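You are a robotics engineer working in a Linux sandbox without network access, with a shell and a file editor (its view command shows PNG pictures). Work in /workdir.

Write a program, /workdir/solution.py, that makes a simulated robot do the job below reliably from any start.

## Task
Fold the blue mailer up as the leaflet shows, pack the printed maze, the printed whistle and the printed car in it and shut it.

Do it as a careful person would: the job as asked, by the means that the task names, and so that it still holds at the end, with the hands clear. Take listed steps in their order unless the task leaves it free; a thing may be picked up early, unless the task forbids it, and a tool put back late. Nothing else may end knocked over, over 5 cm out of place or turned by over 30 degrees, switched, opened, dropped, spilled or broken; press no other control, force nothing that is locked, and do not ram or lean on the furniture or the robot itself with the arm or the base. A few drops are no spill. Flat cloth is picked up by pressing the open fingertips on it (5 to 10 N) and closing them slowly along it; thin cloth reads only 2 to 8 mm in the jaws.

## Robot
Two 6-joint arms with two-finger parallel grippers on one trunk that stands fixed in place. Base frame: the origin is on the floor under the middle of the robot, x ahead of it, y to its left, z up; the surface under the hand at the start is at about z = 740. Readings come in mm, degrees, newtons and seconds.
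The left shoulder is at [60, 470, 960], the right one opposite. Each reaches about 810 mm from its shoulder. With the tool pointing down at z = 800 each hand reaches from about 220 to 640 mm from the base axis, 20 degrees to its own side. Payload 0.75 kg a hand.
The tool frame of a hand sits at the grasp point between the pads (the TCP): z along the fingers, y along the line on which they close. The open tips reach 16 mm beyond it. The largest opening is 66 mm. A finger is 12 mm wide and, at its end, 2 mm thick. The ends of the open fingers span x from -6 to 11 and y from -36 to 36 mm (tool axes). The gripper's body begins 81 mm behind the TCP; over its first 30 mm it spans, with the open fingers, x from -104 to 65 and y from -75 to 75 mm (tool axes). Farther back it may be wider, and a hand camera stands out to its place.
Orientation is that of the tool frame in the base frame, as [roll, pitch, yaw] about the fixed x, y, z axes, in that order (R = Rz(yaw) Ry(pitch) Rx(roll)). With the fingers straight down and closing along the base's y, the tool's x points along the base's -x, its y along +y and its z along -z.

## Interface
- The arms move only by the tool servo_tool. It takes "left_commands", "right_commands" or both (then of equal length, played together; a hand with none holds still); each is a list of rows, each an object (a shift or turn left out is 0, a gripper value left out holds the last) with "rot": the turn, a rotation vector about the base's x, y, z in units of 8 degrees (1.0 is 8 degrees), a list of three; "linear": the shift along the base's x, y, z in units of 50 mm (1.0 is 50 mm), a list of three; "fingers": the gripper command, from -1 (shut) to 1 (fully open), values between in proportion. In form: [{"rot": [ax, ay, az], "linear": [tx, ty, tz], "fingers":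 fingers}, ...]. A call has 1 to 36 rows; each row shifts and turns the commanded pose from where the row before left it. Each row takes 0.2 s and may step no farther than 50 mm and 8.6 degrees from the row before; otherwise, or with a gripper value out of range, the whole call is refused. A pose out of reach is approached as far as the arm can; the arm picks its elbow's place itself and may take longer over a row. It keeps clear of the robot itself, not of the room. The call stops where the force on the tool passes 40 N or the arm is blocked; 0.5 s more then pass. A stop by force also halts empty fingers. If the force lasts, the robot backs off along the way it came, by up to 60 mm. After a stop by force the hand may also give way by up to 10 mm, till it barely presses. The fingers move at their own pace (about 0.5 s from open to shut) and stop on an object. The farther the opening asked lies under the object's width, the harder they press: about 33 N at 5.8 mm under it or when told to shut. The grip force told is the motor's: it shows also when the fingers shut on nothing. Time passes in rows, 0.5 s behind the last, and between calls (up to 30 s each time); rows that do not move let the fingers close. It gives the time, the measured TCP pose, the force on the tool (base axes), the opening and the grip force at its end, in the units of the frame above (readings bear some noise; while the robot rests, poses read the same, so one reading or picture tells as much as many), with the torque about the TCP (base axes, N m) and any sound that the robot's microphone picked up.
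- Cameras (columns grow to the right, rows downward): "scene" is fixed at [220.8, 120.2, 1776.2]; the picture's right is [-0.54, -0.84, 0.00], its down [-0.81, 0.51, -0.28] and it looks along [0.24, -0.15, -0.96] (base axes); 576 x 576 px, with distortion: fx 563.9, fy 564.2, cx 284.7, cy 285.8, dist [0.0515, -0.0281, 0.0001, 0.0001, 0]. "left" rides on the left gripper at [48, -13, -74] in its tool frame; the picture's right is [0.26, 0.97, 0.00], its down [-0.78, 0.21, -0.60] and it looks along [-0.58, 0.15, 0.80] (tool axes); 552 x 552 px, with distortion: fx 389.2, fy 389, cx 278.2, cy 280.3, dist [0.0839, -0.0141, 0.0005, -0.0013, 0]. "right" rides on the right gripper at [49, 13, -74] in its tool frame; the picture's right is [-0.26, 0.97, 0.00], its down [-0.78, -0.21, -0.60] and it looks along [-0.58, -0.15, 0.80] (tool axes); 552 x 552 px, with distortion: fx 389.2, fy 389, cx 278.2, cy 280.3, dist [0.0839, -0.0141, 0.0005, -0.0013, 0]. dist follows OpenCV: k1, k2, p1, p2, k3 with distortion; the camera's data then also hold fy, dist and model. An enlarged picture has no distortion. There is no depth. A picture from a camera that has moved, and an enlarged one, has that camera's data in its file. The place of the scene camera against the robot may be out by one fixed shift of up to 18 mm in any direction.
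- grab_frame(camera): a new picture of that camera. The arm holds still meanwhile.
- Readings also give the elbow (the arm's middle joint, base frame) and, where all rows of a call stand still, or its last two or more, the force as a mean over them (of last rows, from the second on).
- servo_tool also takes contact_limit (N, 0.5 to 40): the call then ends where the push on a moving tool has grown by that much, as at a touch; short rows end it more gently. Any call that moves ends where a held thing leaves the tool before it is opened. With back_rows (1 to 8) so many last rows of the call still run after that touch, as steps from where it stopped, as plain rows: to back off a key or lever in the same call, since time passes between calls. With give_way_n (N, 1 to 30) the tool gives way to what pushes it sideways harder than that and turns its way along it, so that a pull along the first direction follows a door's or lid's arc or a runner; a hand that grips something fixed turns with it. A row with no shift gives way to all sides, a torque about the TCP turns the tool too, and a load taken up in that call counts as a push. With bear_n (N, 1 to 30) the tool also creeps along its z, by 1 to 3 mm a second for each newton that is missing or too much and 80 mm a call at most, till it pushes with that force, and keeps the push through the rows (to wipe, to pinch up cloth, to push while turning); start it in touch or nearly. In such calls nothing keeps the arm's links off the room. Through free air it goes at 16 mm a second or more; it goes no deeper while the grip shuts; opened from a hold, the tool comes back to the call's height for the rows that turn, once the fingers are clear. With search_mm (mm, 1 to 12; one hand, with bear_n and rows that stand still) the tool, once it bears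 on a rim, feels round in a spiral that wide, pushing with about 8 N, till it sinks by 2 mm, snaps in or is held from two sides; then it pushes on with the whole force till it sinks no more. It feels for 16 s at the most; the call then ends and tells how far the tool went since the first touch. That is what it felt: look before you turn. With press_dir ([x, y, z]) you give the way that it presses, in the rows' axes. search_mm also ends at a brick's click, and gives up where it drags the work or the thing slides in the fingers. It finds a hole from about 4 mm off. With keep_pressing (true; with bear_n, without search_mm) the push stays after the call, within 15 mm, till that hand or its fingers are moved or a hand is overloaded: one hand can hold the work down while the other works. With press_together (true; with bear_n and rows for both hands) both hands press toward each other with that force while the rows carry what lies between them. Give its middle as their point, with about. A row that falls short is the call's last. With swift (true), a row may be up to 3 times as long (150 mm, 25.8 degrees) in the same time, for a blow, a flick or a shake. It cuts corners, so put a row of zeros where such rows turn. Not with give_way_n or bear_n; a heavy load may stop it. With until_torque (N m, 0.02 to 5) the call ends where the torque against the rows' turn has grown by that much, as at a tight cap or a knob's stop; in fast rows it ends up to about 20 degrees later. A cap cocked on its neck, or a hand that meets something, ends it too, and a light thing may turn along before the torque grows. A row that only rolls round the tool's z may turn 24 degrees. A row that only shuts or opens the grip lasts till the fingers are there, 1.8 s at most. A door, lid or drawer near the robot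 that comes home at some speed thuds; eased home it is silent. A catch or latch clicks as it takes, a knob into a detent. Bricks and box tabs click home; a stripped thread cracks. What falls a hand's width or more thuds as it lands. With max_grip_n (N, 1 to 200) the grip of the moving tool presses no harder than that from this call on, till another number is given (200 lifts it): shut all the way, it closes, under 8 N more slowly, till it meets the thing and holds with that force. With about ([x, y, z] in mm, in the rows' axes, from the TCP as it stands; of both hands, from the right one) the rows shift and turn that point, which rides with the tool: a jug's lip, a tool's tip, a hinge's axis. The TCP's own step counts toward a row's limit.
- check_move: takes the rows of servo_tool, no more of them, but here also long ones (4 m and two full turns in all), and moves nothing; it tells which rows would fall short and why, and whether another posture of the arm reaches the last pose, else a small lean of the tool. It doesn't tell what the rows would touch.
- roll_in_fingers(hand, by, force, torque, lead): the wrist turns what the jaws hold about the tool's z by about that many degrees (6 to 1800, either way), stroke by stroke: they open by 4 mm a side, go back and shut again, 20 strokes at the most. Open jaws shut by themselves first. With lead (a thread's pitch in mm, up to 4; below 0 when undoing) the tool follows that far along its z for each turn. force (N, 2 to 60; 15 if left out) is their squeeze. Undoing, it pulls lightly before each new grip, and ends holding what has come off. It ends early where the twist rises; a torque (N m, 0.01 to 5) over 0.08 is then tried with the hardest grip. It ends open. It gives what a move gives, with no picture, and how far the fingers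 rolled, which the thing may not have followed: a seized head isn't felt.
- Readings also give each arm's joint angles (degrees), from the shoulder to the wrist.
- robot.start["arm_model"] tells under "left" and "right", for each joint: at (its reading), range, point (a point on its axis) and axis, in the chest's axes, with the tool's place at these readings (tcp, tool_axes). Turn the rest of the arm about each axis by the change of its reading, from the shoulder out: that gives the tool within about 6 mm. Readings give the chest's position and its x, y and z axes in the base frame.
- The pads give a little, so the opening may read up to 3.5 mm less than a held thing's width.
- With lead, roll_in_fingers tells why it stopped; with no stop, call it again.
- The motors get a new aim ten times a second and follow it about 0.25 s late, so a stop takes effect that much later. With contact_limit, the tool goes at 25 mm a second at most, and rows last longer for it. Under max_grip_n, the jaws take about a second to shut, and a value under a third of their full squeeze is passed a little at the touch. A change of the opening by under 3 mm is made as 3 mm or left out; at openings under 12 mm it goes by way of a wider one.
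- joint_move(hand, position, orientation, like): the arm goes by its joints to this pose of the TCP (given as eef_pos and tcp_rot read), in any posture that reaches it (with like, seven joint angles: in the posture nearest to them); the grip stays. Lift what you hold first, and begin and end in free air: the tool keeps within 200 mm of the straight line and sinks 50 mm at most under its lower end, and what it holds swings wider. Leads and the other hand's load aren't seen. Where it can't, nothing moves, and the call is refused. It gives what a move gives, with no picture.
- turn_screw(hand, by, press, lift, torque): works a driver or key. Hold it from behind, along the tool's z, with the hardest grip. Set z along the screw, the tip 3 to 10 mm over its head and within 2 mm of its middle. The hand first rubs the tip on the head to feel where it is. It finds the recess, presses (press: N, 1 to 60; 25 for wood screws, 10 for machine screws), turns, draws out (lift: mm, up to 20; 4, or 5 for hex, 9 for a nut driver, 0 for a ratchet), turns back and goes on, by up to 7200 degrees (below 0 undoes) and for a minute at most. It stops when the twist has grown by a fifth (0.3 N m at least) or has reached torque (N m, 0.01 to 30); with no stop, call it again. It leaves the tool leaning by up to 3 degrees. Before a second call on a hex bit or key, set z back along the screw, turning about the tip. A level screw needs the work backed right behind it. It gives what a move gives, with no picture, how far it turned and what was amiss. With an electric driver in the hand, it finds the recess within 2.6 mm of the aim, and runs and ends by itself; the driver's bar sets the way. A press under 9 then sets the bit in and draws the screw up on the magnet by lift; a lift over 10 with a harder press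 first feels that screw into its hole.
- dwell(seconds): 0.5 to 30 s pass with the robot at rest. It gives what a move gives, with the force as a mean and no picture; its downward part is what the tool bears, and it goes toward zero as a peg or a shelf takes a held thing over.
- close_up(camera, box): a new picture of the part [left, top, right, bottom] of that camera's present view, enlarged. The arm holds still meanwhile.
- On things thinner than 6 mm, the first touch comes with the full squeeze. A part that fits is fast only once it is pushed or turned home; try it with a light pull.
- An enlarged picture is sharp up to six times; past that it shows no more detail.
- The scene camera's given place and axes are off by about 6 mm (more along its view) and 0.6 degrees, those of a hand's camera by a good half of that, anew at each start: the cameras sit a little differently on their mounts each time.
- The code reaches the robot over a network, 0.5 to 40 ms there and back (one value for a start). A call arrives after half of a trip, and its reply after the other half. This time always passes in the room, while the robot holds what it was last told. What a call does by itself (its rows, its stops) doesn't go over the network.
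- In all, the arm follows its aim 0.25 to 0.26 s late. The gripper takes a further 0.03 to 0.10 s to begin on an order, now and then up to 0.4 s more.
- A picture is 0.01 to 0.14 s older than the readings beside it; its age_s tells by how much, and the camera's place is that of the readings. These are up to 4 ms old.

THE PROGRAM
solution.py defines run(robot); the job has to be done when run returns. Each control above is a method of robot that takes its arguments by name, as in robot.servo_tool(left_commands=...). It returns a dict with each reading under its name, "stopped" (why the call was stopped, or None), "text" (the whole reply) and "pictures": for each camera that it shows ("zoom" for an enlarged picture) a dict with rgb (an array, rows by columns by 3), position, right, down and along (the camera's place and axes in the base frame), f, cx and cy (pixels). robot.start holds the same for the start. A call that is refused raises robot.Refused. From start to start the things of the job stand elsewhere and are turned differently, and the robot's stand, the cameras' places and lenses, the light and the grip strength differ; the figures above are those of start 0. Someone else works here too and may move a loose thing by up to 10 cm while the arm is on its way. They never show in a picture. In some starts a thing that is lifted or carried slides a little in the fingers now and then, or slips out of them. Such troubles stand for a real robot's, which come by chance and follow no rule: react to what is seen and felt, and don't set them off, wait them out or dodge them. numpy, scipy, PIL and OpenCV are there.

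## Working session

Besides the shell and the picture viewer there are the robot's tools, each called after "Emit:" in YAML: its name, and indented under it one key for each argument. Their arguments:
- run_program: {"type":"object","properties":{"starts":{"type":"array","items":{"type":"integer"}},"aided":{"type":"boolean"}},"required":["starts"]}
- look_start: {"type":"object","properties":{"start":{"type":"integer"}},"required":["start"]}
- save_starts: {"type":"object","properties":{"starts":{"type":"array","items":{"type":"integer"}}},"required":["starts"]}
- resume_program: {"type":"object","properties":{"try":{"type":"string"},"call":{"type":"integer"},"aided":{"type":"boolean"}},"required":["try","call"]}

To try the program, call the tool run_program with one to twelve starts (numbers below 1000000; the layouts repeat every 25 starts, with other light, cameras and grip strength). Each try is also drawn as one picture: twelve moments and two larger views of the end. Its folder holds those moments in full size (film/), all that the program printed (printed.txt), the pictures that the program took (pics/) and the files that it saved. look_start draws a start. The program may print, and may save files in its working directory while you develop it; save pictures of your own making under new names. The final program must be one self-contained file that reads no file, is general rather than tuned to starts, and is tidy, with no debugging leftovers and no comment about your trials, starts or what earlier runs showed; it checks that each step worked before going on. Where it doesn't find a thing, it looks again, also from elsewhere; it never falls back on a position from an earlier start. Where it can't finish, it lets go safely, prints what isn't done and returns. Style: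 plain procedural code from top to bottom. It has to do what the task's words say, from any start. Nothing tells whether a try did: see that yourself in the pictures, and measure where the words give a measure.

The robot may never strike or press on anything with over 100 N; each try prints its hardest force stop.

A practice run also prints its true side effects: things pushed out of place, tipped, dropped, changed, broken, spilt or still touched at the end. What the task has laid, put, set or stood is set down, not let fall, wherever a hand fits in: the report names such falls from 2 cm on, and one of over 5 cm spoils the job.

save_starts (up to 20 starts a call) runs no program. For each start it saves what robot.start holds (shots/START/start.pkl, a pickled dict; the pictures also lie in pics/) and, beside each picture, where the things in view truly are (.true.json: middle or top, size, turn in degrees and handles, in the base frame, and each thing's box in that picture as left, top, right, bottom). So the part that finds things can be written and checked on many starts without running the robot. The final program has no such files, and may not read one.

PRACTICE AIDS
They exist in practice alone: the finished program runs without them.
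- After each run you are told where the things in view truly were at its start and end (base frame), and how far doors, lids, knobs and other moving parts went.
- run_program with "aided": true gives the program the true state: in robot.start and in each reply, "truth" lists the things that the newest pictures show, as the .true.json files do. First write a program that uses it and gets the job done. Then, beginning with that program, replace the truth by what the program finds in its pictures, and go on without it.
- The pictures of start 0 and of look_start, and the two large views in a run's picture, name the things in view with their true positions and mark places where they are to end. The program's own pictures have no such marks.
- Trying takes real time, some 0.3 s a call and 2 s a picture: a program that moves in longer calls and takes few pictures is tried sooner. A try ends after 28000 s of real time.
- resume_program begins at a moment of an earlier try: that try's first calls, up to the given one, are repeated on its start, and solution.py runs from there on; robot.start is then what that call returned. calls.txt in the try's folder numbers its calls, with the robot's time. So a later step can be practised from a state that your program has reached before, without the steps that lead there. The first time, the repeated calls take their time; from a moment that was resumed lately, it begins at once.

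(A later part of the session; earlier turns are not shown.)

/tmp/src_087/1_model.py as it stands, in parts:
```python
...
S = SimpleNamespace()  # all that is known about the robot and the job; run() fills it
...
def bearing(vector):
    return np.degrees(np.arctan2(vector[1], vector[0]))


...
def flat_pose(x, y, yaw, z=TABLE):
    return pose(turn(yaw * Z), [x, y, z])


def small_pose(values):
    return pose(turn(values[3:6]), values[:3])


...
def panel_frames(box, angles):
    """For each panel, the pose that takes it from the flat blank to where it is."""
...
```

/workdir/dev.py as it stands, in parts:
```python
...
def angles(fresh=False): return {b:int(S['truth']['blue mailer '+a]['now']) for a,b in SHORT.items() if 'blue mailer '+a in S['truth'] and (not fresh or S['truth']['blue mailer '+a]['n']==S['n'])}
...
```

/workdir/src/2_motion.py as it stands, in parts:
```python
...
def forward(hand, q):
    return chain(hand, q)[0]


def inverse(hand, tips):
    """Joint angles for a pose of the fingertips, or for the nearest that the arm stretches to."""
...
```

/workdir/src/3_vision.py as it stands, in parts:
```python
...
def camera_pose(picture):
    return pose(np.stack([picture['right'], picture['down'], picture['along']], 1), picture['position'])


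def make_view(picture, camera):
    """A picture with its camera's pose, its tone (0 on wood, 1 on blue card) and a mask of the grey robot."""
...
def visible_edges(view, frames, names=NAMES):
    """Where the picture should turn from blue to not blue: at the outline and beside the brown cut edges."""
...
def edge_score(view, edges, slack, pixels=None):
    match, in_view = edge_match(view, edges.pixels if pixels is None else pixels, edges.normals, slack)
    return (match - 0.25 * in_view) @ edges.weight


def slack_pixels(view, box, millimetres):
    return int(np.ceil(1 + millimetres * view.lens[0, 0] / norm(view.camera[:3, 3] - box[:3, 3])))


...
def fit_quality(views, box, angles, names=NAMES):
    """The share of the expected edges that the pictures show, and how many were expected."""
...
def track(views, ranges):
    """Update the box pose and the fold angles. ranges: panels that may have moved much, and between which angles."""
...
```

View /workdir/view/a.png

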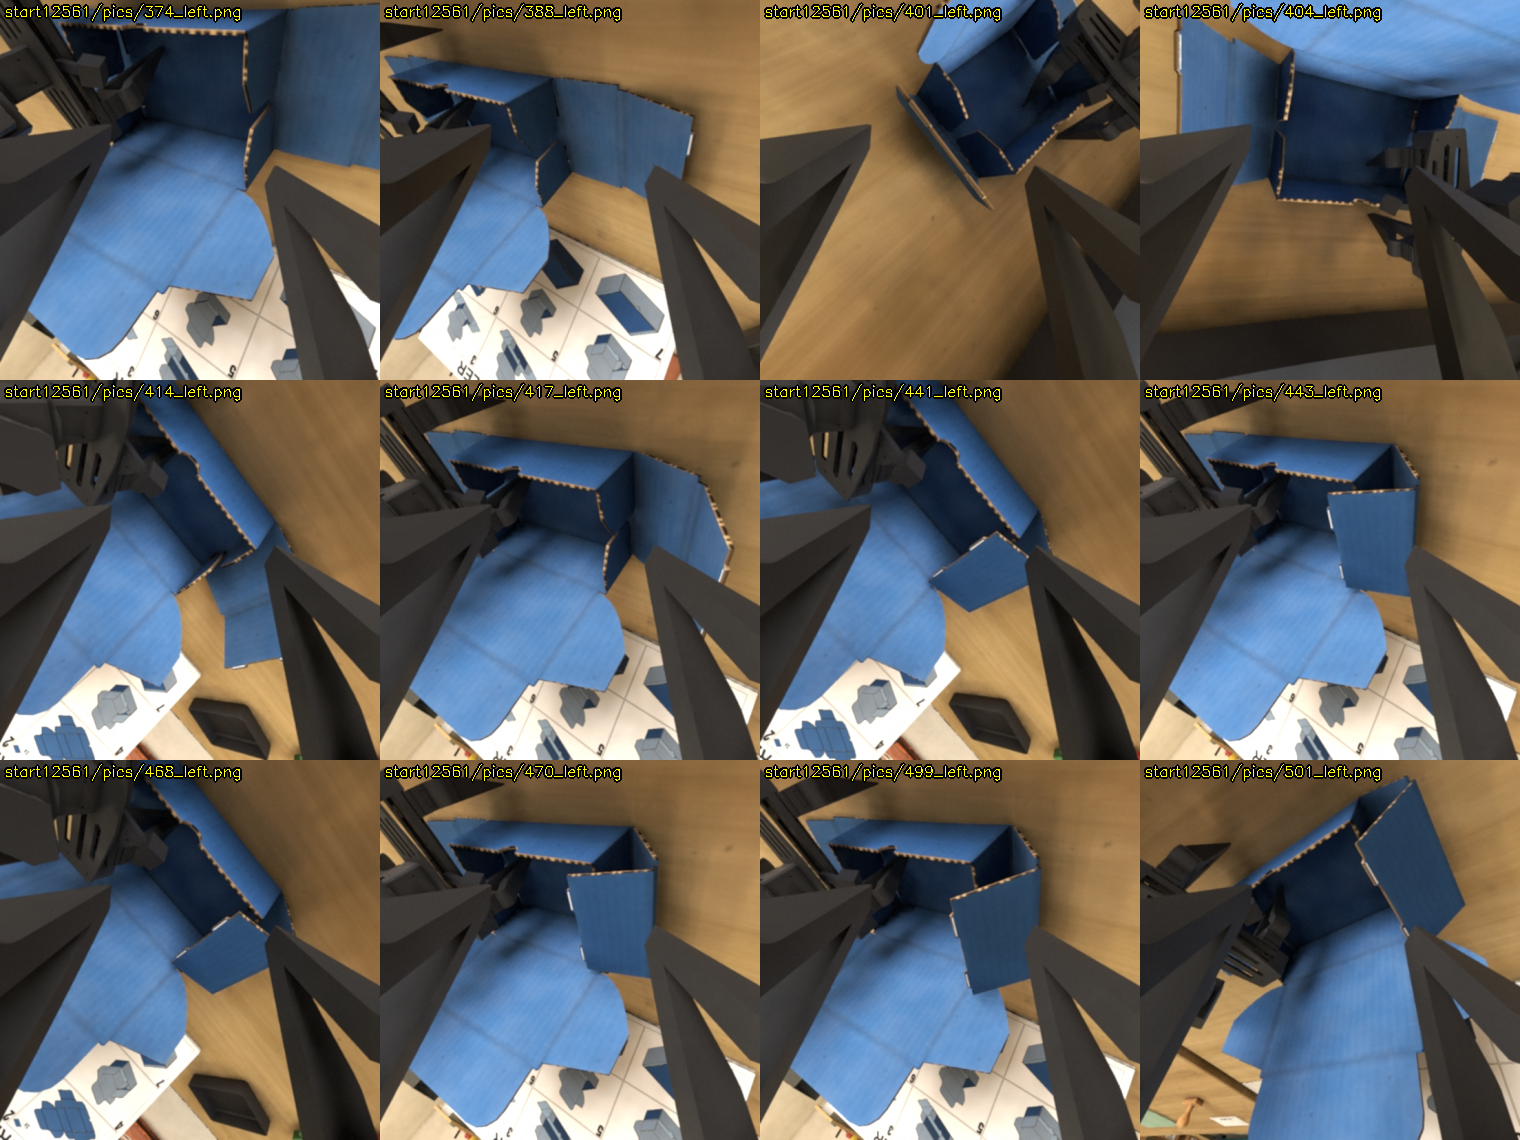

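```bash
cd /workdir
cat > tools/rt.py <<'E'
"""rt.py UNAIDEDRUN AIDEDRUN STEP hand pic,pic ...: replay the tracker for a side wall"""
import sys,glob,pickle,json,cv2,numpy as np
exec(''.join(open(f).read() for f in sorted(glob.glob('/workdir/src/[1-6]_*.py'))))
def load(aided,step):
    vars(S).update(pickle.load(open('runs/%s/snaps.pkl'%aided,'rb'))[step][1])
def pic(run,n,hand):
    p='runs/%s/pics/%03d_%s.png'%(run,n,hand);j=json.load(open(p[:-3]+'json'));j['rgb']=cv2.imread(p)[...,::-1]
    q=inverse(hand,camera_pose(j)@inv(S.given_mount[hand]))
    return make_view(j,forward(hand,q+S.offsets[hand])@S.mount[hand])
def show(hand): return ' '.join('%s=%.0f'%(n,S.angles[hand+' '+n]) for n in('outer','top','inner','wing','front ear','back ear'))+' front=%.0f back=%.0f'%(S.angles['front'],S.angles['back'])+' box %.0f,%.0f,%.1f'%(*S.box[:2,3],bearing(S.box[:2,0]))
E
cat > /tmp/a.py <<'E'
exec(open('/workdir/tools/rt.py').read())
load('094_start12561',8);R='093_start12561';h='left'
rg={'left outer':(0,100),'left inner':(-5,110)}
for ns,pre,r in (((364,367),{}, {'front':(65,100)}),((374,376),{},{'front':(65,100)}),((388,390),{'left inner':14},rg),((401,404),{'left outer':50},rg),((414,417),{'left outer':50},rg),((441,443),{'left outer':52,'left top':54,'left inner':35},{'left outer':(30,100)})):
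    S.angles.update(pre);v=[pic(R,n,h) for n in ns];ok=track(v,r);print(ns,ok,'%.2f'%fit_quality(v,S.box,S.angles)[0],show(h))
E
python3 /tmp/a.py; grep -n "grab_frame" runs/093_start12561/calls.txt | awk '{print $1,$2}' | sed 's/^[0-9]*://' | awk '$1>290 && $1<440' | tr '\n' ';'; sed -n '/== step 8/,/== step 9/p' runs/094_start12561/out.txt | cut -c1-160
```

```text
(364, 367) True 0.86 outer=1 top=0 inner=0 wing=1 front ear=90 back ear=90 front=83 back=78 box 407,-105,1.6
(374, 376) True 0.76 outer=1 top=0 inner=1 wing=1 front ear=90 back ear=93 front=84 back=87 box 406,-102,1.2
(388, 390) True 0.88 outer=1 top=1 inner=13 wing=0 front ear=91 back ear=92 front=84 back=87 box 408,-104,1.5
(401, 404) True 0.78 outer=52 top=1 inner=13 wing=1 front ear=91 back ear=93 front=84 back=87 box 408,-105,1.5
(414, 417) True 0.94 outer=25 top=0 inner=37 wing=1 front ear=88 back ear=92 front=90 back=87 box 408,-105,1.2
(441, 443) True 0.70 outer=51 top=56 inner=36 wing=1 front ear=88 back ear=92 front=89 back=87 box 404,-104,2.9
299 710.6;301 714.5;309 756.9;311 758.6;319 794.6;322 804.2;329 825.0;331 826.7;342 849.0;344 850.9;354 890.7;357 901.6;367 927.3;369 929.9;393 975.6;395 978.2;419 1019.6;421 1022.2;437 1057.1;439 1059.7;== step 8 call 334 t 836 real 482
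334 straighten back
   343 see 0.75 405,-103,1.2 e1,4,-0.0 back=88 lid=-0(2)
343 straighten front
   351 see 0.89 407,-104,1.5 e3,3,0.3 front=90
351 pry_side left
   364 see 0.92 407,-106,1.3 e3,1,0.1 innerL=16
364 lift_side left
    close 369 lift_side l.rail/innerL=3
   376 see 0.91 405,-105,1.1 e2,2,-0.1 outerL=50
376 roll_side left
    391 heard click, click
   398 see 0.78 405,-106,2.0 e3,1,-0.0 outerL=90 topL=83 innerL=98
398 latch_side left
   409 see 0.85 406,-106,2.1 e4,1,0.1 topL=83(92) innerL=98(87)
== step 9 call 409 t 1003 real 585
```

```bash
cd /workdir && sed -n 344,369p runs/093_start12561/calls.txt | tr '\n' ';'; cat > /tmp/a.py <<'E'
exec(open('/workdir/tools/rt.py').read())
np.set_printoptions(precision=0,suppress=True,linewidth=220)
load('094_start12561',8);R='093_start12561';h='left'
rg={'left outer':(0,100),'left inner':(-5,110)}
for ns,pre,r in (((364,367),{}, {'front':(65,100)}),((374,376),{},{'front':(65,100)}),((388,390),{'left inner':14},rg)):
    S.angles.update(pre);v=[pic(R,n,h) for n in ns];ok=track(v,r)
v=[pic(R,n,h) for n in (401,404)];S.angles['left outer']=50
print()
for view in v:
    print(np.array([edge_score(view,visible_edges(view,panel_frames(S.box,{**S.angles,'left outer':a})),slack_pixels(view,S.box,2.5)) for a in np.arange(0,101,2.5)]))
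B,A=S.box,dict(S.angles);rng=np.random.default_rng(0)
for k in range(8):
    S.box=B@flat_pose(*rng.normal(0,2,2),rng.normal(0,.5),0);S.angles=dict(A)
    for w in v: w.camera=w.camera@small_pose(np.r_[0,0,0,rng.normal(0,.15,3)])
    ok=track(v,rg);print(ok,'%.2f'%fit_quality(v,S.box,S.angles)[0],show(h))
E
python3 /tmp/a.py
```

```text
344 850.9 s grab_frame;345 854.2 s servo_tool;346 855.6 s servo_tool;347 861.8 s servo_tool;348 864.2 s servo_tool;349 866.6 s servo_tool;350 882.1 s dwell;351 884.5 s servo_tool;352 886.2 s servo_tool;353 890.7 s servo_tool;354 890.7 s grab_frame;355 898.5 s servo_tool;356 901.6 s servo_tool;357 901.6 s grab_frame;358 910.1 s servo_tool;359 914.3 s servo_tool;360 915.4 s servo_tool;361 916.5 s servo_tool;362 917.5 s servo_tool;363 918.4 s servo_tool;364 919.3 s servo_tool;365 921.8 s servo_tool;366 927.3 s servo_tool;367 927.3 s grab_frame;368 929.9 s servo_tool;369 929.9 s grab_frame;
[16. 16. 16. 17. 17. 17. 17. 17. 17. 17. 17. 12. 18. 18. 18. 18. 19. 20. 21. 19. 35. 30. 23. 14.  8. 15. 20. -0. -2. -3.  4.  6.  6.  8. 11. 13. 16. 24. 39. 39. 54.]
[ 86.  86.  86.  84.  84.  84.  84.  85.  85.  85.  86.  86.  86.  87.  88.  89.  89.  87.  88.  90.  92. 108.  92.  88.  87.  86.  86.  87.  77.  75.  82.  79.  57.  43.  43.  47.  58.  61.  62.  56.  67.]
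True 0.83 outer=52 top=1 inner=13 wing=1 front ear=91 back ear=92 front=83 back=87 box 409,-106,1.7
True 0.87 outer=53 top=1 inner=12 wing=1 front ear=91 back ear=93 front=83 back=87 box 408,-105,1.7
True 0.87 outer=53 top=1 inner=12 wing=1 front ear=91 back ear=93 front=83 back=87 box 409,-105,1.8
True 0.87 outer=53 top=1 inner=12 wing=1 front ear=91 back ear=93 front=82 back=87 box 409,-105,1.8
True 0.88 outer=53 top=1 inner=12 wing=1 front ear=90 back ear=93 front=82 back=87 box 411,-105,1.9
True 0.82 outer=52 top=1 inner=6 wing=1 front ear=91 back ear=92 front=83 back=88 box 410,-106,1.7
True 0.89 outer=52 top=1 inner=13 wing=1 front ear=91 back ear=92 front=84 back=88 box 410,-105,1.4
True 0.74 outer=50 top=1 inner=15 wing=1 front ear=90 back ear=93 front=84 back=87 box 408,-106,1.2
```

```bash
cd /workdir; wc -l src/*.py; cat b.sh
```

```text
  228 src/1_model.py
  327 src/2_motion.py
  388 src/3_vision.py
  534 src/4_fold.py
  206 src/5_toys.py
  220 src/6_main.py
   91 src/harness.py
 1994 total
#!/bin/bash
# b.sh FIRST LAST ["RUNPREFIXES"] [extra.py]: dev build (resume state is matched automatically);  b.sh final: final build
cd /workdir; cat src/[1-6]_*.py > solution.py
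[ "$1" = final ] && exit
cat src/harness.py $4 >> solution.py
echo "RANGE=($1,$2);RESUME='$3'" >> solution.py; python3 -m pyflakes solution.py 2>/dev/null | head
python3 -c "import solution"
```

```bash
cd /workdir; cat src/3_vision.py
```

```text
# ---------------------------------------------------------------- seeing the mailer

def camera_pose(picture):
    return pose(np.stack([picture['right'], picture['down'], picture['along']], 1), picture['position'])


def make_view(picture, camera):
    """A picture with its camera's pose, its tone (0 on wood, 1 on blue card) and a mask of the grey robot."""
    rgb = cv2.GaussianBlur(picture['rgb'].astype(np.float32), (0, 0), 0.7)
    blueness = (rgb[..., 2] - rgb[..., 0]) / (rgb[..., 2] + rgb[..., 0] + 12)
    card = np.median(np.r_[blueness[blueness > 0.15], [0.35] * 500])
    wood = np.median(np.r_[blueness[(blueness < -0.18) & (rgb[..., 0] > 90)], [-0.33] * 500])
    tone = np.clip((blueness - wood) / (card - wood), 0, 1)
    grey = ((tone > 0.17) & (tone < 0.62)).astype(np.uint8)
    robot = cv2.dilate(cv2.morphologyEx(grey, cv2.MORPH_OPEN, np.ones((9, 9))), np.ones((7, 7)))
    lens = np.array([[picture['f'], 0, picture['cx']], [0, picture.get('fy', picture['f']), picture['cy']], [0, 0, 1]])
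    return SimpleNamespace(rgb=rgb, tone=tone, robot=robot, camera=camera, lens=lens,
                           dist=np.array(picture.get('dist', np.zeros(5)), float))


def hand_view(hand):
    picture = call('grab_frame', camera=hand)['pictures'][hand]
    q = inverse(hand, read_pose(hand))
    view = make_view(picture, forward(hand, q + S.offsets[hand] - S.slack[hand] * S.drift[hand]) @ S.mount[hand])
    view.q, view.drift = q, S.drift[hand]
    return view


def scene_view():
    picture = call('grab_frame', camera='scene')['pictures']['scene']
    return make_view(picture, camera_pose(picture))


def project(view, points, camera=None):
    camera = view.camera if camera is None else camera
    local = (points - camera[:3, 3]) @ camera[:3, :3]
    xy = local[..., :2] / np.maximum(local[..., 2:], 1)
    square = np.minimum((xy ** 2).sum(-1, keepdims=True), 2)
    xy = xy * (1 + view.dist[0] * square + view.dist[1] * square ** 2) + (
        2 * xy * (xy @ view.dist[[3, 2]])[..., None] + square * view.dist[[3, 2]])
    return xy * view.lens.diagonal()[:2] + view.lens[:2, 2]


def sample(image, pixels, outside=0):
    return map_coordinates(image, [pixels[..., 1], pixels[..., 0]], order=1, cval=outside)


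def distance_to_card(eye, points, frames):
    """How far from the eye the rays through the points first meet card."""
    origin = np.einsum('kj,kji->ki', eye - frames[:, :3, 3], frames[:, :3, :3])[:, None]
    rays = unit(points - eye) @ frames[:, :3, :3]
    length = -origin[..., 2] / (rays[..., 2] + 1e-9)
    met = (panel_at(origin + length[..., None] * rays) == np.arange(len(frames))[:, None]) & (length > 0)
    return np.where(met, length, np.inf).min(0, initial=np.inf)


def visible_edges(view, frames, names=NAMES):
    """Where the picture should turn from blue to not blue: at the outline and beside the brown cut edges."""
    chosen = np.isin(EDGE_PANEL, [NAMES.index(name) for name in names])
    owner, eye = EDGE_PANEL[chosen], view.camera[:3, 3]
    middle = place_points(frames, owner, EDGE_POINT[chosen])
    outward = place_points(frames, owner, EDGE_NORMAL[chosen], True)
    to_eye, face = unit(eye - middle), frames[owner, :3, 2]
    side = np.sign((face * to_eye).sum(1))[:, None]
    across = np.cross(np.cross(face, outward), to_eye)
    weight, facing = norm(across, axis=1), (outward * to_eye).sum(1)
    across = unit(across) * np.sign((across * (outward * abs((face * to_eye).sum(1))[:, None]
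                                               - side * face * facing[:, None])).sum(1))[:, None]
    near, far = middle + side * face * CARD / 2, middle - side * face * CARD / 2
    stripe = EDGE_CUT[chosen] & (facing > 0.35 * weight)
    inside = distance_to_card(eye, near - 2.5 * across, frames)
    beyond = distance_to_card(eye, np.where(facing[:, None] > 0, far, near) + 3 * across, frames)
    reach = norm(eye - middle, axis=1)
    seen = (inside > reach - 4) & ((middle - eye) @ view.camera[:3, 2] > 40) & (weight > 0.3)
    use = np.r_[seen & np.isfinite(inside) & (stripe | np.isinf(beyond)),
                seen & stripe & np.isfinite(beyond) & (beyond > reach + 4)]
    points, across = np.r_[near, far][use], np.r_[across, -across][use]
    pixels = project(view, points)
    along = project(view, points + np.cross(across, unit(eye - points))) - pixels
    normals = unit(along[:, ::-1] * [1, -1])
    normals *= np.sign(((project(view, points + across) - pixels) * normals).sum(1))[:, None]
    local = np.r_[EDGE_POINT[chosen] + side * Z * CARD / 2, EDGE_POINT[chosen] - side * Z * CARD / 2][use]
    return SimpleNamespace(owner=np.r_[owner, owner][use], local=local, points=points, pixels=pixels,
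                           normals=normals, weight=np.r_[weight, weight][use])


def edge_match(view, pixels, normals, slack):
    """For each expected edge, 1 if one is there within slack pixels, 0 if not; and whether it is in plain view."""
    blurred = view.__dict__.setdefault('blurred', {})
    if slack not in blurred:
        disc = cv2.getStructuringElement(cv2.MORPH_ELLIPSE, (2 * slack - 1, 2 * slack - 1))
        blue = np.clip((view.tone - 0.5) / 0.3, 0, 1)
        blurred[slack] = [cv2.GaussianBlur(image, (0, 0), slack / 3) for image in (blue, 1 - cv2.erode(blue, disc))]
    blue, not_blue = blurred[slack]
    in_view = sample(view.robot, pixels, 1) == 0
    return sample(blue, pixels - slack * normals) * sample(not_blue, pixels) * in_view, in_view


def edge_score(view, edges, slack, pixels=None):
    match, in_view = edge_match(view, edges.pixels if pixels is None else pixels, edges.normals, slack)
    return (match - 0.25 * in_view) @ edges.weight


def slack_pixels(view, box, millimetres):
    return int(np.ceil(1 + millimetres * view.lens[0, 0] / norm(view.camera[:3, 3] - box[:3, 3])))


def search_place(views, box, angles, names, span, twist, step):
    """The box pose, up to span mm and twist degrees from the given one, whose edges fit the pictures best."""
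    shifts = np.mgrid[-span:span + 1:step, -span:span + 1:step, 0:1].reshape(3, -1).T
    yaws = np.arange(-twist, twist + 0.1, step / 3)
    scores = np.zeros((len(yaws), len(shifts)))
    for view in views:
        edges = visible_edges(view, panel_frames(box, angles), names)
        every = slice(None, None, 1 + len(edges.points) * scores.size // 4000000)
        edges = SimpleNamespace(**{key: value[every] for key, value in vars(edges).items()})
        for row, yaw in zip(scores, yaws):
            points = (edges.points - box[:3, 3]) @ turn(yaw * Z).T + box[:3, 3]
            row += edge_score(view, edges, slack_pixels(view, box, 0.8 * step), project(view, points + shifts[:, None]))
    row, column = np.unravel_index(scores.argmax(), scores.shape)
    return shift(shifts[column]) @ box @ flat_pose(0, 0, yaws[row], 0)


def search_angle(views, box, angles, name, low, high):
    """The fold angle between low and high whose edges fit the pictures best."""
    values = np.arange(low, high + 0.1, 1.5 if name in ('back', 'lid') else 2.5)
    scores = [sum(edge_score(view, visible_edges(view, frames), slack_pixels(view, box, 2.5)) for view in views)
              for frames in (panel_frames(box, {**angles, name: value}) for value in values)]
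    return values[np.argmax(scores - 0.02 * abs(values - angles[name]))]


def locate_edges(image, pixels, normals, reach):
    """The steepest fall of the image along each normal: where it is and how steep."""
    steps = np.arange(-reach - 1, reach + 1.01, 0.25)
    profile = sample(image, pixels[:, None] + steps[:, None] * normals[:, None], np.nan)
    fall = np.nan_to_num(profile[:, :-8] - profile[:, 8:])
    best = (fall * (1 - 0.3 * (steps[4:-4] / reach) ** 2)).argmax(1)
    inner = (best > 0) & (best < fall.shape[1] - 1)
    return pixels + steps[best + 4, None] * normals, fall[np.arange(len(best)), best] * inner


def measured_edges(view, frames, reach):
    """The expected edges that the picture shows, with the pixels at which it shows them."""
    edges = visible_edges(view, frames)
    edges.pixels, fall = locate_edges(view.tone, edges.pixels, edges.normals, reach)
    good = (fall > 0.22) & (sample(view.robot, edges.pixels, 1) == 0) & (
        sample(view.tone, edges.pixels - 2 * edges.normals) > 0.7)
    return SimpleNamespace(**{key: value[good] for key, value in vars(edges).items()})


def edge_errors(view, edges, points, camera=None):
    return ((project(view, points, camera) - edges.pixels) * edges.normals).sum(1) * edges.weight


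def refine(views, box, angles):
    """Fit the box pose and all fold angles to the edges; each camera may be a little out of place."""
    first = np.array([angles[name] for name in NAMES[1:]])
    spread = np.r_[4, 4, 1.5, np.where(abs(first) < 4, 1.0, 3.0), [0.3] * 3 * len(views)]

    def state(x):
        return box @ flat_pose(*x[:3], 0), dict(zip(NAMES[1:], first + x[3:len(NAMES) + 2]))

    def errors(x):
        frames = panel_frames(*state(x))
        return np.concatenate([edge_errors(view, edges, place_points(frames, edges.owner, edges.local) + misplaced)
                               for view, edges, misplaced in zip(views, found, x[len(NAMES) + 2:].reshape(-1, 3))])

    x = np.zeros(len(spread))
    for reach in (8, 5, 3):
        found = [measured_edges(view, panel_frames(*state(x)), reach) for view in views]
        x = least_squares(lambda x: np.r_[soften(errors(x), reach / 4) / 2, x / spread], x, max_nfev=8).x
    return state(x)


def soften(errors, scale):
    """Errors whose squares grow only slowly beyond scale, so that stray edges count little."""
    return np.sign(errors) * scale * np.sqrt(np.log1p((errors / scale) ** 2))


def fit_quality(views, box, angles, names=NAMES):
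    """The share of the expected edges that the pictures show, and how many were expected."""
    shown = expected = 0
    for view in views:
        edges = visible_edges(view, panel_frames(box, angles), names)
        match, in_view = edge_match(view, edges.pixels, edges.normals, slack_pixels(view, box, 2))
        shown, expected = shown + (match > 0.3).sum(), expected + in_view.sum()
    return shown / (expected + 5), expected


def track(views, ranges):
    """Update the box pose and the fold angles. ranges: panels that may have moved much, and between which angles."""
    moved = [n for name in ranges for n in carried_by(name)]
    steady = [name for name in NAMES if name not in moved]
    for searches in ([(12, 4, 3)], [(120, 32, 8), (9, 4, 3)]):
        box, angles = S.box, dict(S.angles)
        for search in searches:
            box = search_place(views, box, angles, steady, *search)
        for name, (low, high) in ranges.items():
            angles[name] = search_angle(views, box, angles, name, low, high)
        box, angles = refine(views, box, angles)
        share, expected = fit_quality(views, box, angles)
        if share > 0.6 and expected > 30:
            S.box, S.angles = box, angles
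            return True
    return False


def view_pose(hand, target, leaning, distance):
    """The hand pose from which its camera sees the target above the fingers."""
    rotation = tilt(hand, *leaning)
    sight = apply(S.mount[hand], distance * unit([0, -0.22, 1]))
    return pose(rotation, target - rotation @ sight)


WATCH = [(10, 0, 225), (35, 10, 200), (20, 20, 150), (60, 5, 85), (35, 5, 90), (70, 10, 140), (45, 20, 45), (15, 25, 0)]


def information(hand, tips, states, other_arm):
    """What a picture from this pose would tell about the small changes between the first state and the others."""
    view = SimpleNamespace(**{**vars(S.bare_view[hand]), 'camera': tips @ S.mount[hand]})
    edges = visible_edges(view, states[0])
    free = (sample(view.robot, edges.pixels, 1) == 0) & (cKDTree(project(view, other_arm)).query(edges.pixels)[0] > 20)
    slopes = np.array([edge_errors(view, edges, place_points(frames, edges.owner, edges.local)) * free
                       for frames in states[1:]])
    return slopes @ slopes.T


def choose_views(hand, names, distance):
    """The two hand poses that best show where the mailer is and how far the named panels are folded."""
    frames, tree, other = panel_frames(S.box, S.angles), obstacles(hand), OTHER[hand]
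    states = [frames] + [panel_frames(S.box @ flat_pose(*change, 0), S.angles) for change in (U, V, Z / 2)] + [
        panel_frames(S.box, {**S.angles, name: S.angles[name] + 2}) for name in names]
    other_arm = arm_cloud(other, S.goal[other], opening(other))[::4]
    middle = apply(S.box, [0, 30 * SIDE[hand], 30])
    targets = [middle] + [(middle + 3 * apply(frames[NAMES.index(name)], np.r_[PANELS[name][3].mean(0), 0])) / 4
                          for name in names[:2]]
    options = []
    for target in targets:
        for leaning in WATCH:
            for aside in (0, 40, 80, 130):
                tips = view_pose(hand, target + aside * SIDE[hand] * V, leaning, distance)
                if reachable(hand, tips, 6) and clearance(hand, tips, OPEN, tree) > 28:
                    options.append((tips, leaning, information(hand, tips, states, other_arm)))
                    break
    known = np.eye(len(states) - 1) / 10
    pairs = [(np.trace(inv(known + a[2] + b[2])) * (1 + gap(a[0], b[0])[1] / 200), a[0], b[0])
             for a in options for b in options if a[1] < b[1]]
    if not pairs:
        raise Setback('no view of the mailer')
    return sorted(min(pairs, key=lambda pair: pair[0])[1:], key=lambda tips: gap(S.goal[hand], tips)[1])


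def look(hand, ranges=None):
    """See how the mailer stands, with one hand's camera from two places; if in doubt, look from elsewhere too."""
    views = []
    for distance in (300, 400):
        for tips in choose_views(hand, list(ranges or {}), distance):
            fly_out(hand, tips, OPEN)
            views.append(hand_view(hand))
        if track(views, ranges or {}):
            return
    raise Setback('the mailer is not where it was')


# ---------------------------------------------------------------- calibration on the flat blank

FINGER_LINES = np.array([[(8.5, 1.1, -0.1), (14.5, 14.4, -30.1)], [(6.1, -0.1, -1.6), (-4.9, 0.1, -2.5)],
                         [(-0.5, -0.25, -0.3), (-11.1, 2.7, -30.3)]])  # the outline of a finger near its tip
FINGER_INWARD = np.array([(-1, 0, 0), (0, 1, -1), (1, 1, 0)])
CALIBRATION_VIEWS = [((0, 0, 180), 330), ((25, -15, 235), 250), ((45, 5, 170), 240), ((15, 15, 120), 330),
                     ((50, 0, 90), 260), ((30, 30, 45), 330), ((35, 15, 10), 260), ((10, 20, -10), 240)]


def find_blank():
    """Find the flat blank in the scene picture; failing that, from above with the hands too."""
    views = [scene_view()]
    for hand in (None, 'right', 'left'):
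        if hand:
            jump(hand, view_pose(hand, np.array([340, 40 * SIDE[hand] - 60, TABLE]), (10, 0, 200), 480))
            views.append(hand_view(hand))
            jump(hand, rest_pose(hand))
        for view in views:
            for yaw in (0, -40, 40):
                box = search_place([view], flat_pose(310, -100, yaw), S.angles, NAMES, 180, 24, 9)
                box = search_place([view], box, S.angles, NAMES, 9, 4, 3)
                fit = locate_camera(view, box)
                if fit and fit.share > 0.75 and fit.count > 150:
                    return box
    raise GiveUp('the flat mailer was not found')


def locate_camera(view, box):
    """The camera's pose in the frame of the flat blank and its weight, or None if too little of the blank shows."""
    given, frames = view.camera, panel_frames(box, S.angles)
    x = np.zeros(6)
    for reach in (14, 8, 5, 3):
        edges = measured_edges(view, frames, reach)
        result = least_squares(lambda x: np.r_[
            soften(edge_errors(view, edges, edges.points, given @ small_pose(x)), reach / 4), x[:3] / 25, x[3:] / 6], x)
        x = result.x
        view.camera = given @ small_pose(x)
    share, expected = fit_quality([view], box, S.angles)
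    found, view.camera = view.camera, given
    if share < 0.6 or expected < 40:
        return None
    spread = inv(result.jac.T @ result.jac) + np.diag([0.5] * 3 + [0.07] * 3) ** 2
    return SimpleNamespace(camera=inv(box) @ found, weight=np.linalg.cholesky(inv(spread)).T,
                           share=share, count=len(edges.points))


def finger_edges(views, mount):
    """Points on the outline of the open fingers, and where the pictures show them."""
    view, colour = views[0], np.mean([abs(view.rgb[..., 2] - view.rgb[..., 0]) for view in views], 0)
    shares = np.linspace(0.15, 0.85, 8)[:, None, None]
    points = (FINGER_LINES[:, 0] + shares * (FINGER_LINES[:, 1] - FINGER_LINES[:, 0])).reshape(-1, 3) + OPEN / 2 * V
    points, along, inward = (np.r_[rows, rows * [1, -1, 1]] for rows in (
        points, np.tile(FINGER_LINES[:, 1] - FINGER_LINES[:, 0], (8, 1)), np.tile(FINGER_INWARD, (8, 1))))
    pixels = project(view, points, mount)
    normals = unit((project(view, points + along / 100, mount) - pixels)[:, ::-1] * [1, -1])
    normals *= np.sign(((project(view, points + inward / 10, mount) - pixels) * normals).sum(1))[:, None]
    pixels, fall = locate_edges(colour, pixels, normals, 14)
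    return SimpleNamespace(points=points, pixels=pixels, normals=normals, weight=1.0 * (fall > 8))


def solve_calibration(sightings):
    """Joint offsets, joint slack, camera mounts and the blank's pose that explain all sightings together."""
    spread = np.r_[np.tile([3] * 6 + [0.03, 0.03, 0.08, 0.08, 0.08, 0.25] + [3.5, 3.5, 5, 0.4, 0.4, 0.4], 2), 20, 20, 3]
    given, box, fingers = S.given_mount, S.box, {}

    def errors(x):
        rows = [x / spread]
        to_box = inv(box @ flat_pose(*x[36:], 0))
        for hand, values in zip(SIDE, x[:36].reshape(2, 18)):
            mount = given[hand] @ small_pose(values[12:])
            for view, fit in sightings[hand]:
                tips = forward(hand, view.q + values[:6] - values[6:12] * view.drift)
                error = inv(fit.camera) @ to_box @ tips @ mount
                rows.append(soften(fit.weight @ np.r_[error[:3, 3], turn_vector(error[:3, :3])], 3))
            if fingers:
                view, edges = sightings[hand][0][0], fingers[hand]
                rows.append(soften(edge_errors(view, edges, edges.points, mount), 2) / 3)
        return np.concatenate(rows)

    x = np.zeros(len(spread))
    for _ in range(3):
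        x = least_squares(errors, x, x_scale=spread, max_nfev=25).x
        misfit = np.mean(abs(errors(x)[len(x):]))
        for hand, values in zip(SIDE, x[:36].reshape(2, 18)):
            S.offsets[hand], S.slack[hand] = values[:6], values[6:12]
            S.mount[hand] = given[hand] @ small_pose(values[12:])
            fingers[hand] = finger_edges([view for view, _ in sightings[hand]], S.mount[hand])
    S.box = box @ flat_pose(*x[36:], 0)
    return misfit


def sight_blank(hand, leaning, distance):
    """One calibration picture, from as near to the wanted place as the arm gets."""
    middle, tree = apply(S.box, 50 * U), obstacles(hand)
    for aside, ahead in sorted(((aside, ahead) for aside in range(40, 200, 20) for ahead in (0, 40, 80)), key=sum):
        tips = view_pose(hand, middle + [ahead, aside * SIDE[hand], 0], leaning, distance)
        if reachable(hand, tips, 8) and clearance(hand, tips, OPEN, tree) >= 40:
            fly(hand, tips, OPEN)
            view = hand_view(hand)
            box = search_place([view], S.box, S.angles, NAMES, 60, 12, 6)
            fit = locate_camera(view, box)
            return [(view, fit)] if fit else []
    return []


def calibrate():
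    """The arms' readings are degrees off; find by how much from pictures of the blank, whose shape is known."""
    for wanted in (7, 6, 5, 5):
        S.box, sightings = find_blank(), {}
        for hand in SIDE:
            sightings[hand] = [sighting for view in CALIBRATION_VIEWS for sighting in sight_blank(hand, *view)]
            park(hand)
        fewest = min(len(found) for found in sightings.values())
        if fewest >= 3 and is_at(find_blank(), 10, 3):
            misfit = solve_calibration(sightings)
            for hand, found in sightings.items():
                S.goal[hand], view = true_pose(hand), found[0][0]
                S.bare_view[hand] = SimpleNamespace(lens=view.lens, dist=view.dist,
                                                    robot=np.min([view.robot for view, _ in found], 0))
            if fewest >= wanted and misfit < 1.2:
                return
    raise GiveUp('the arms could not be calibrated')
```

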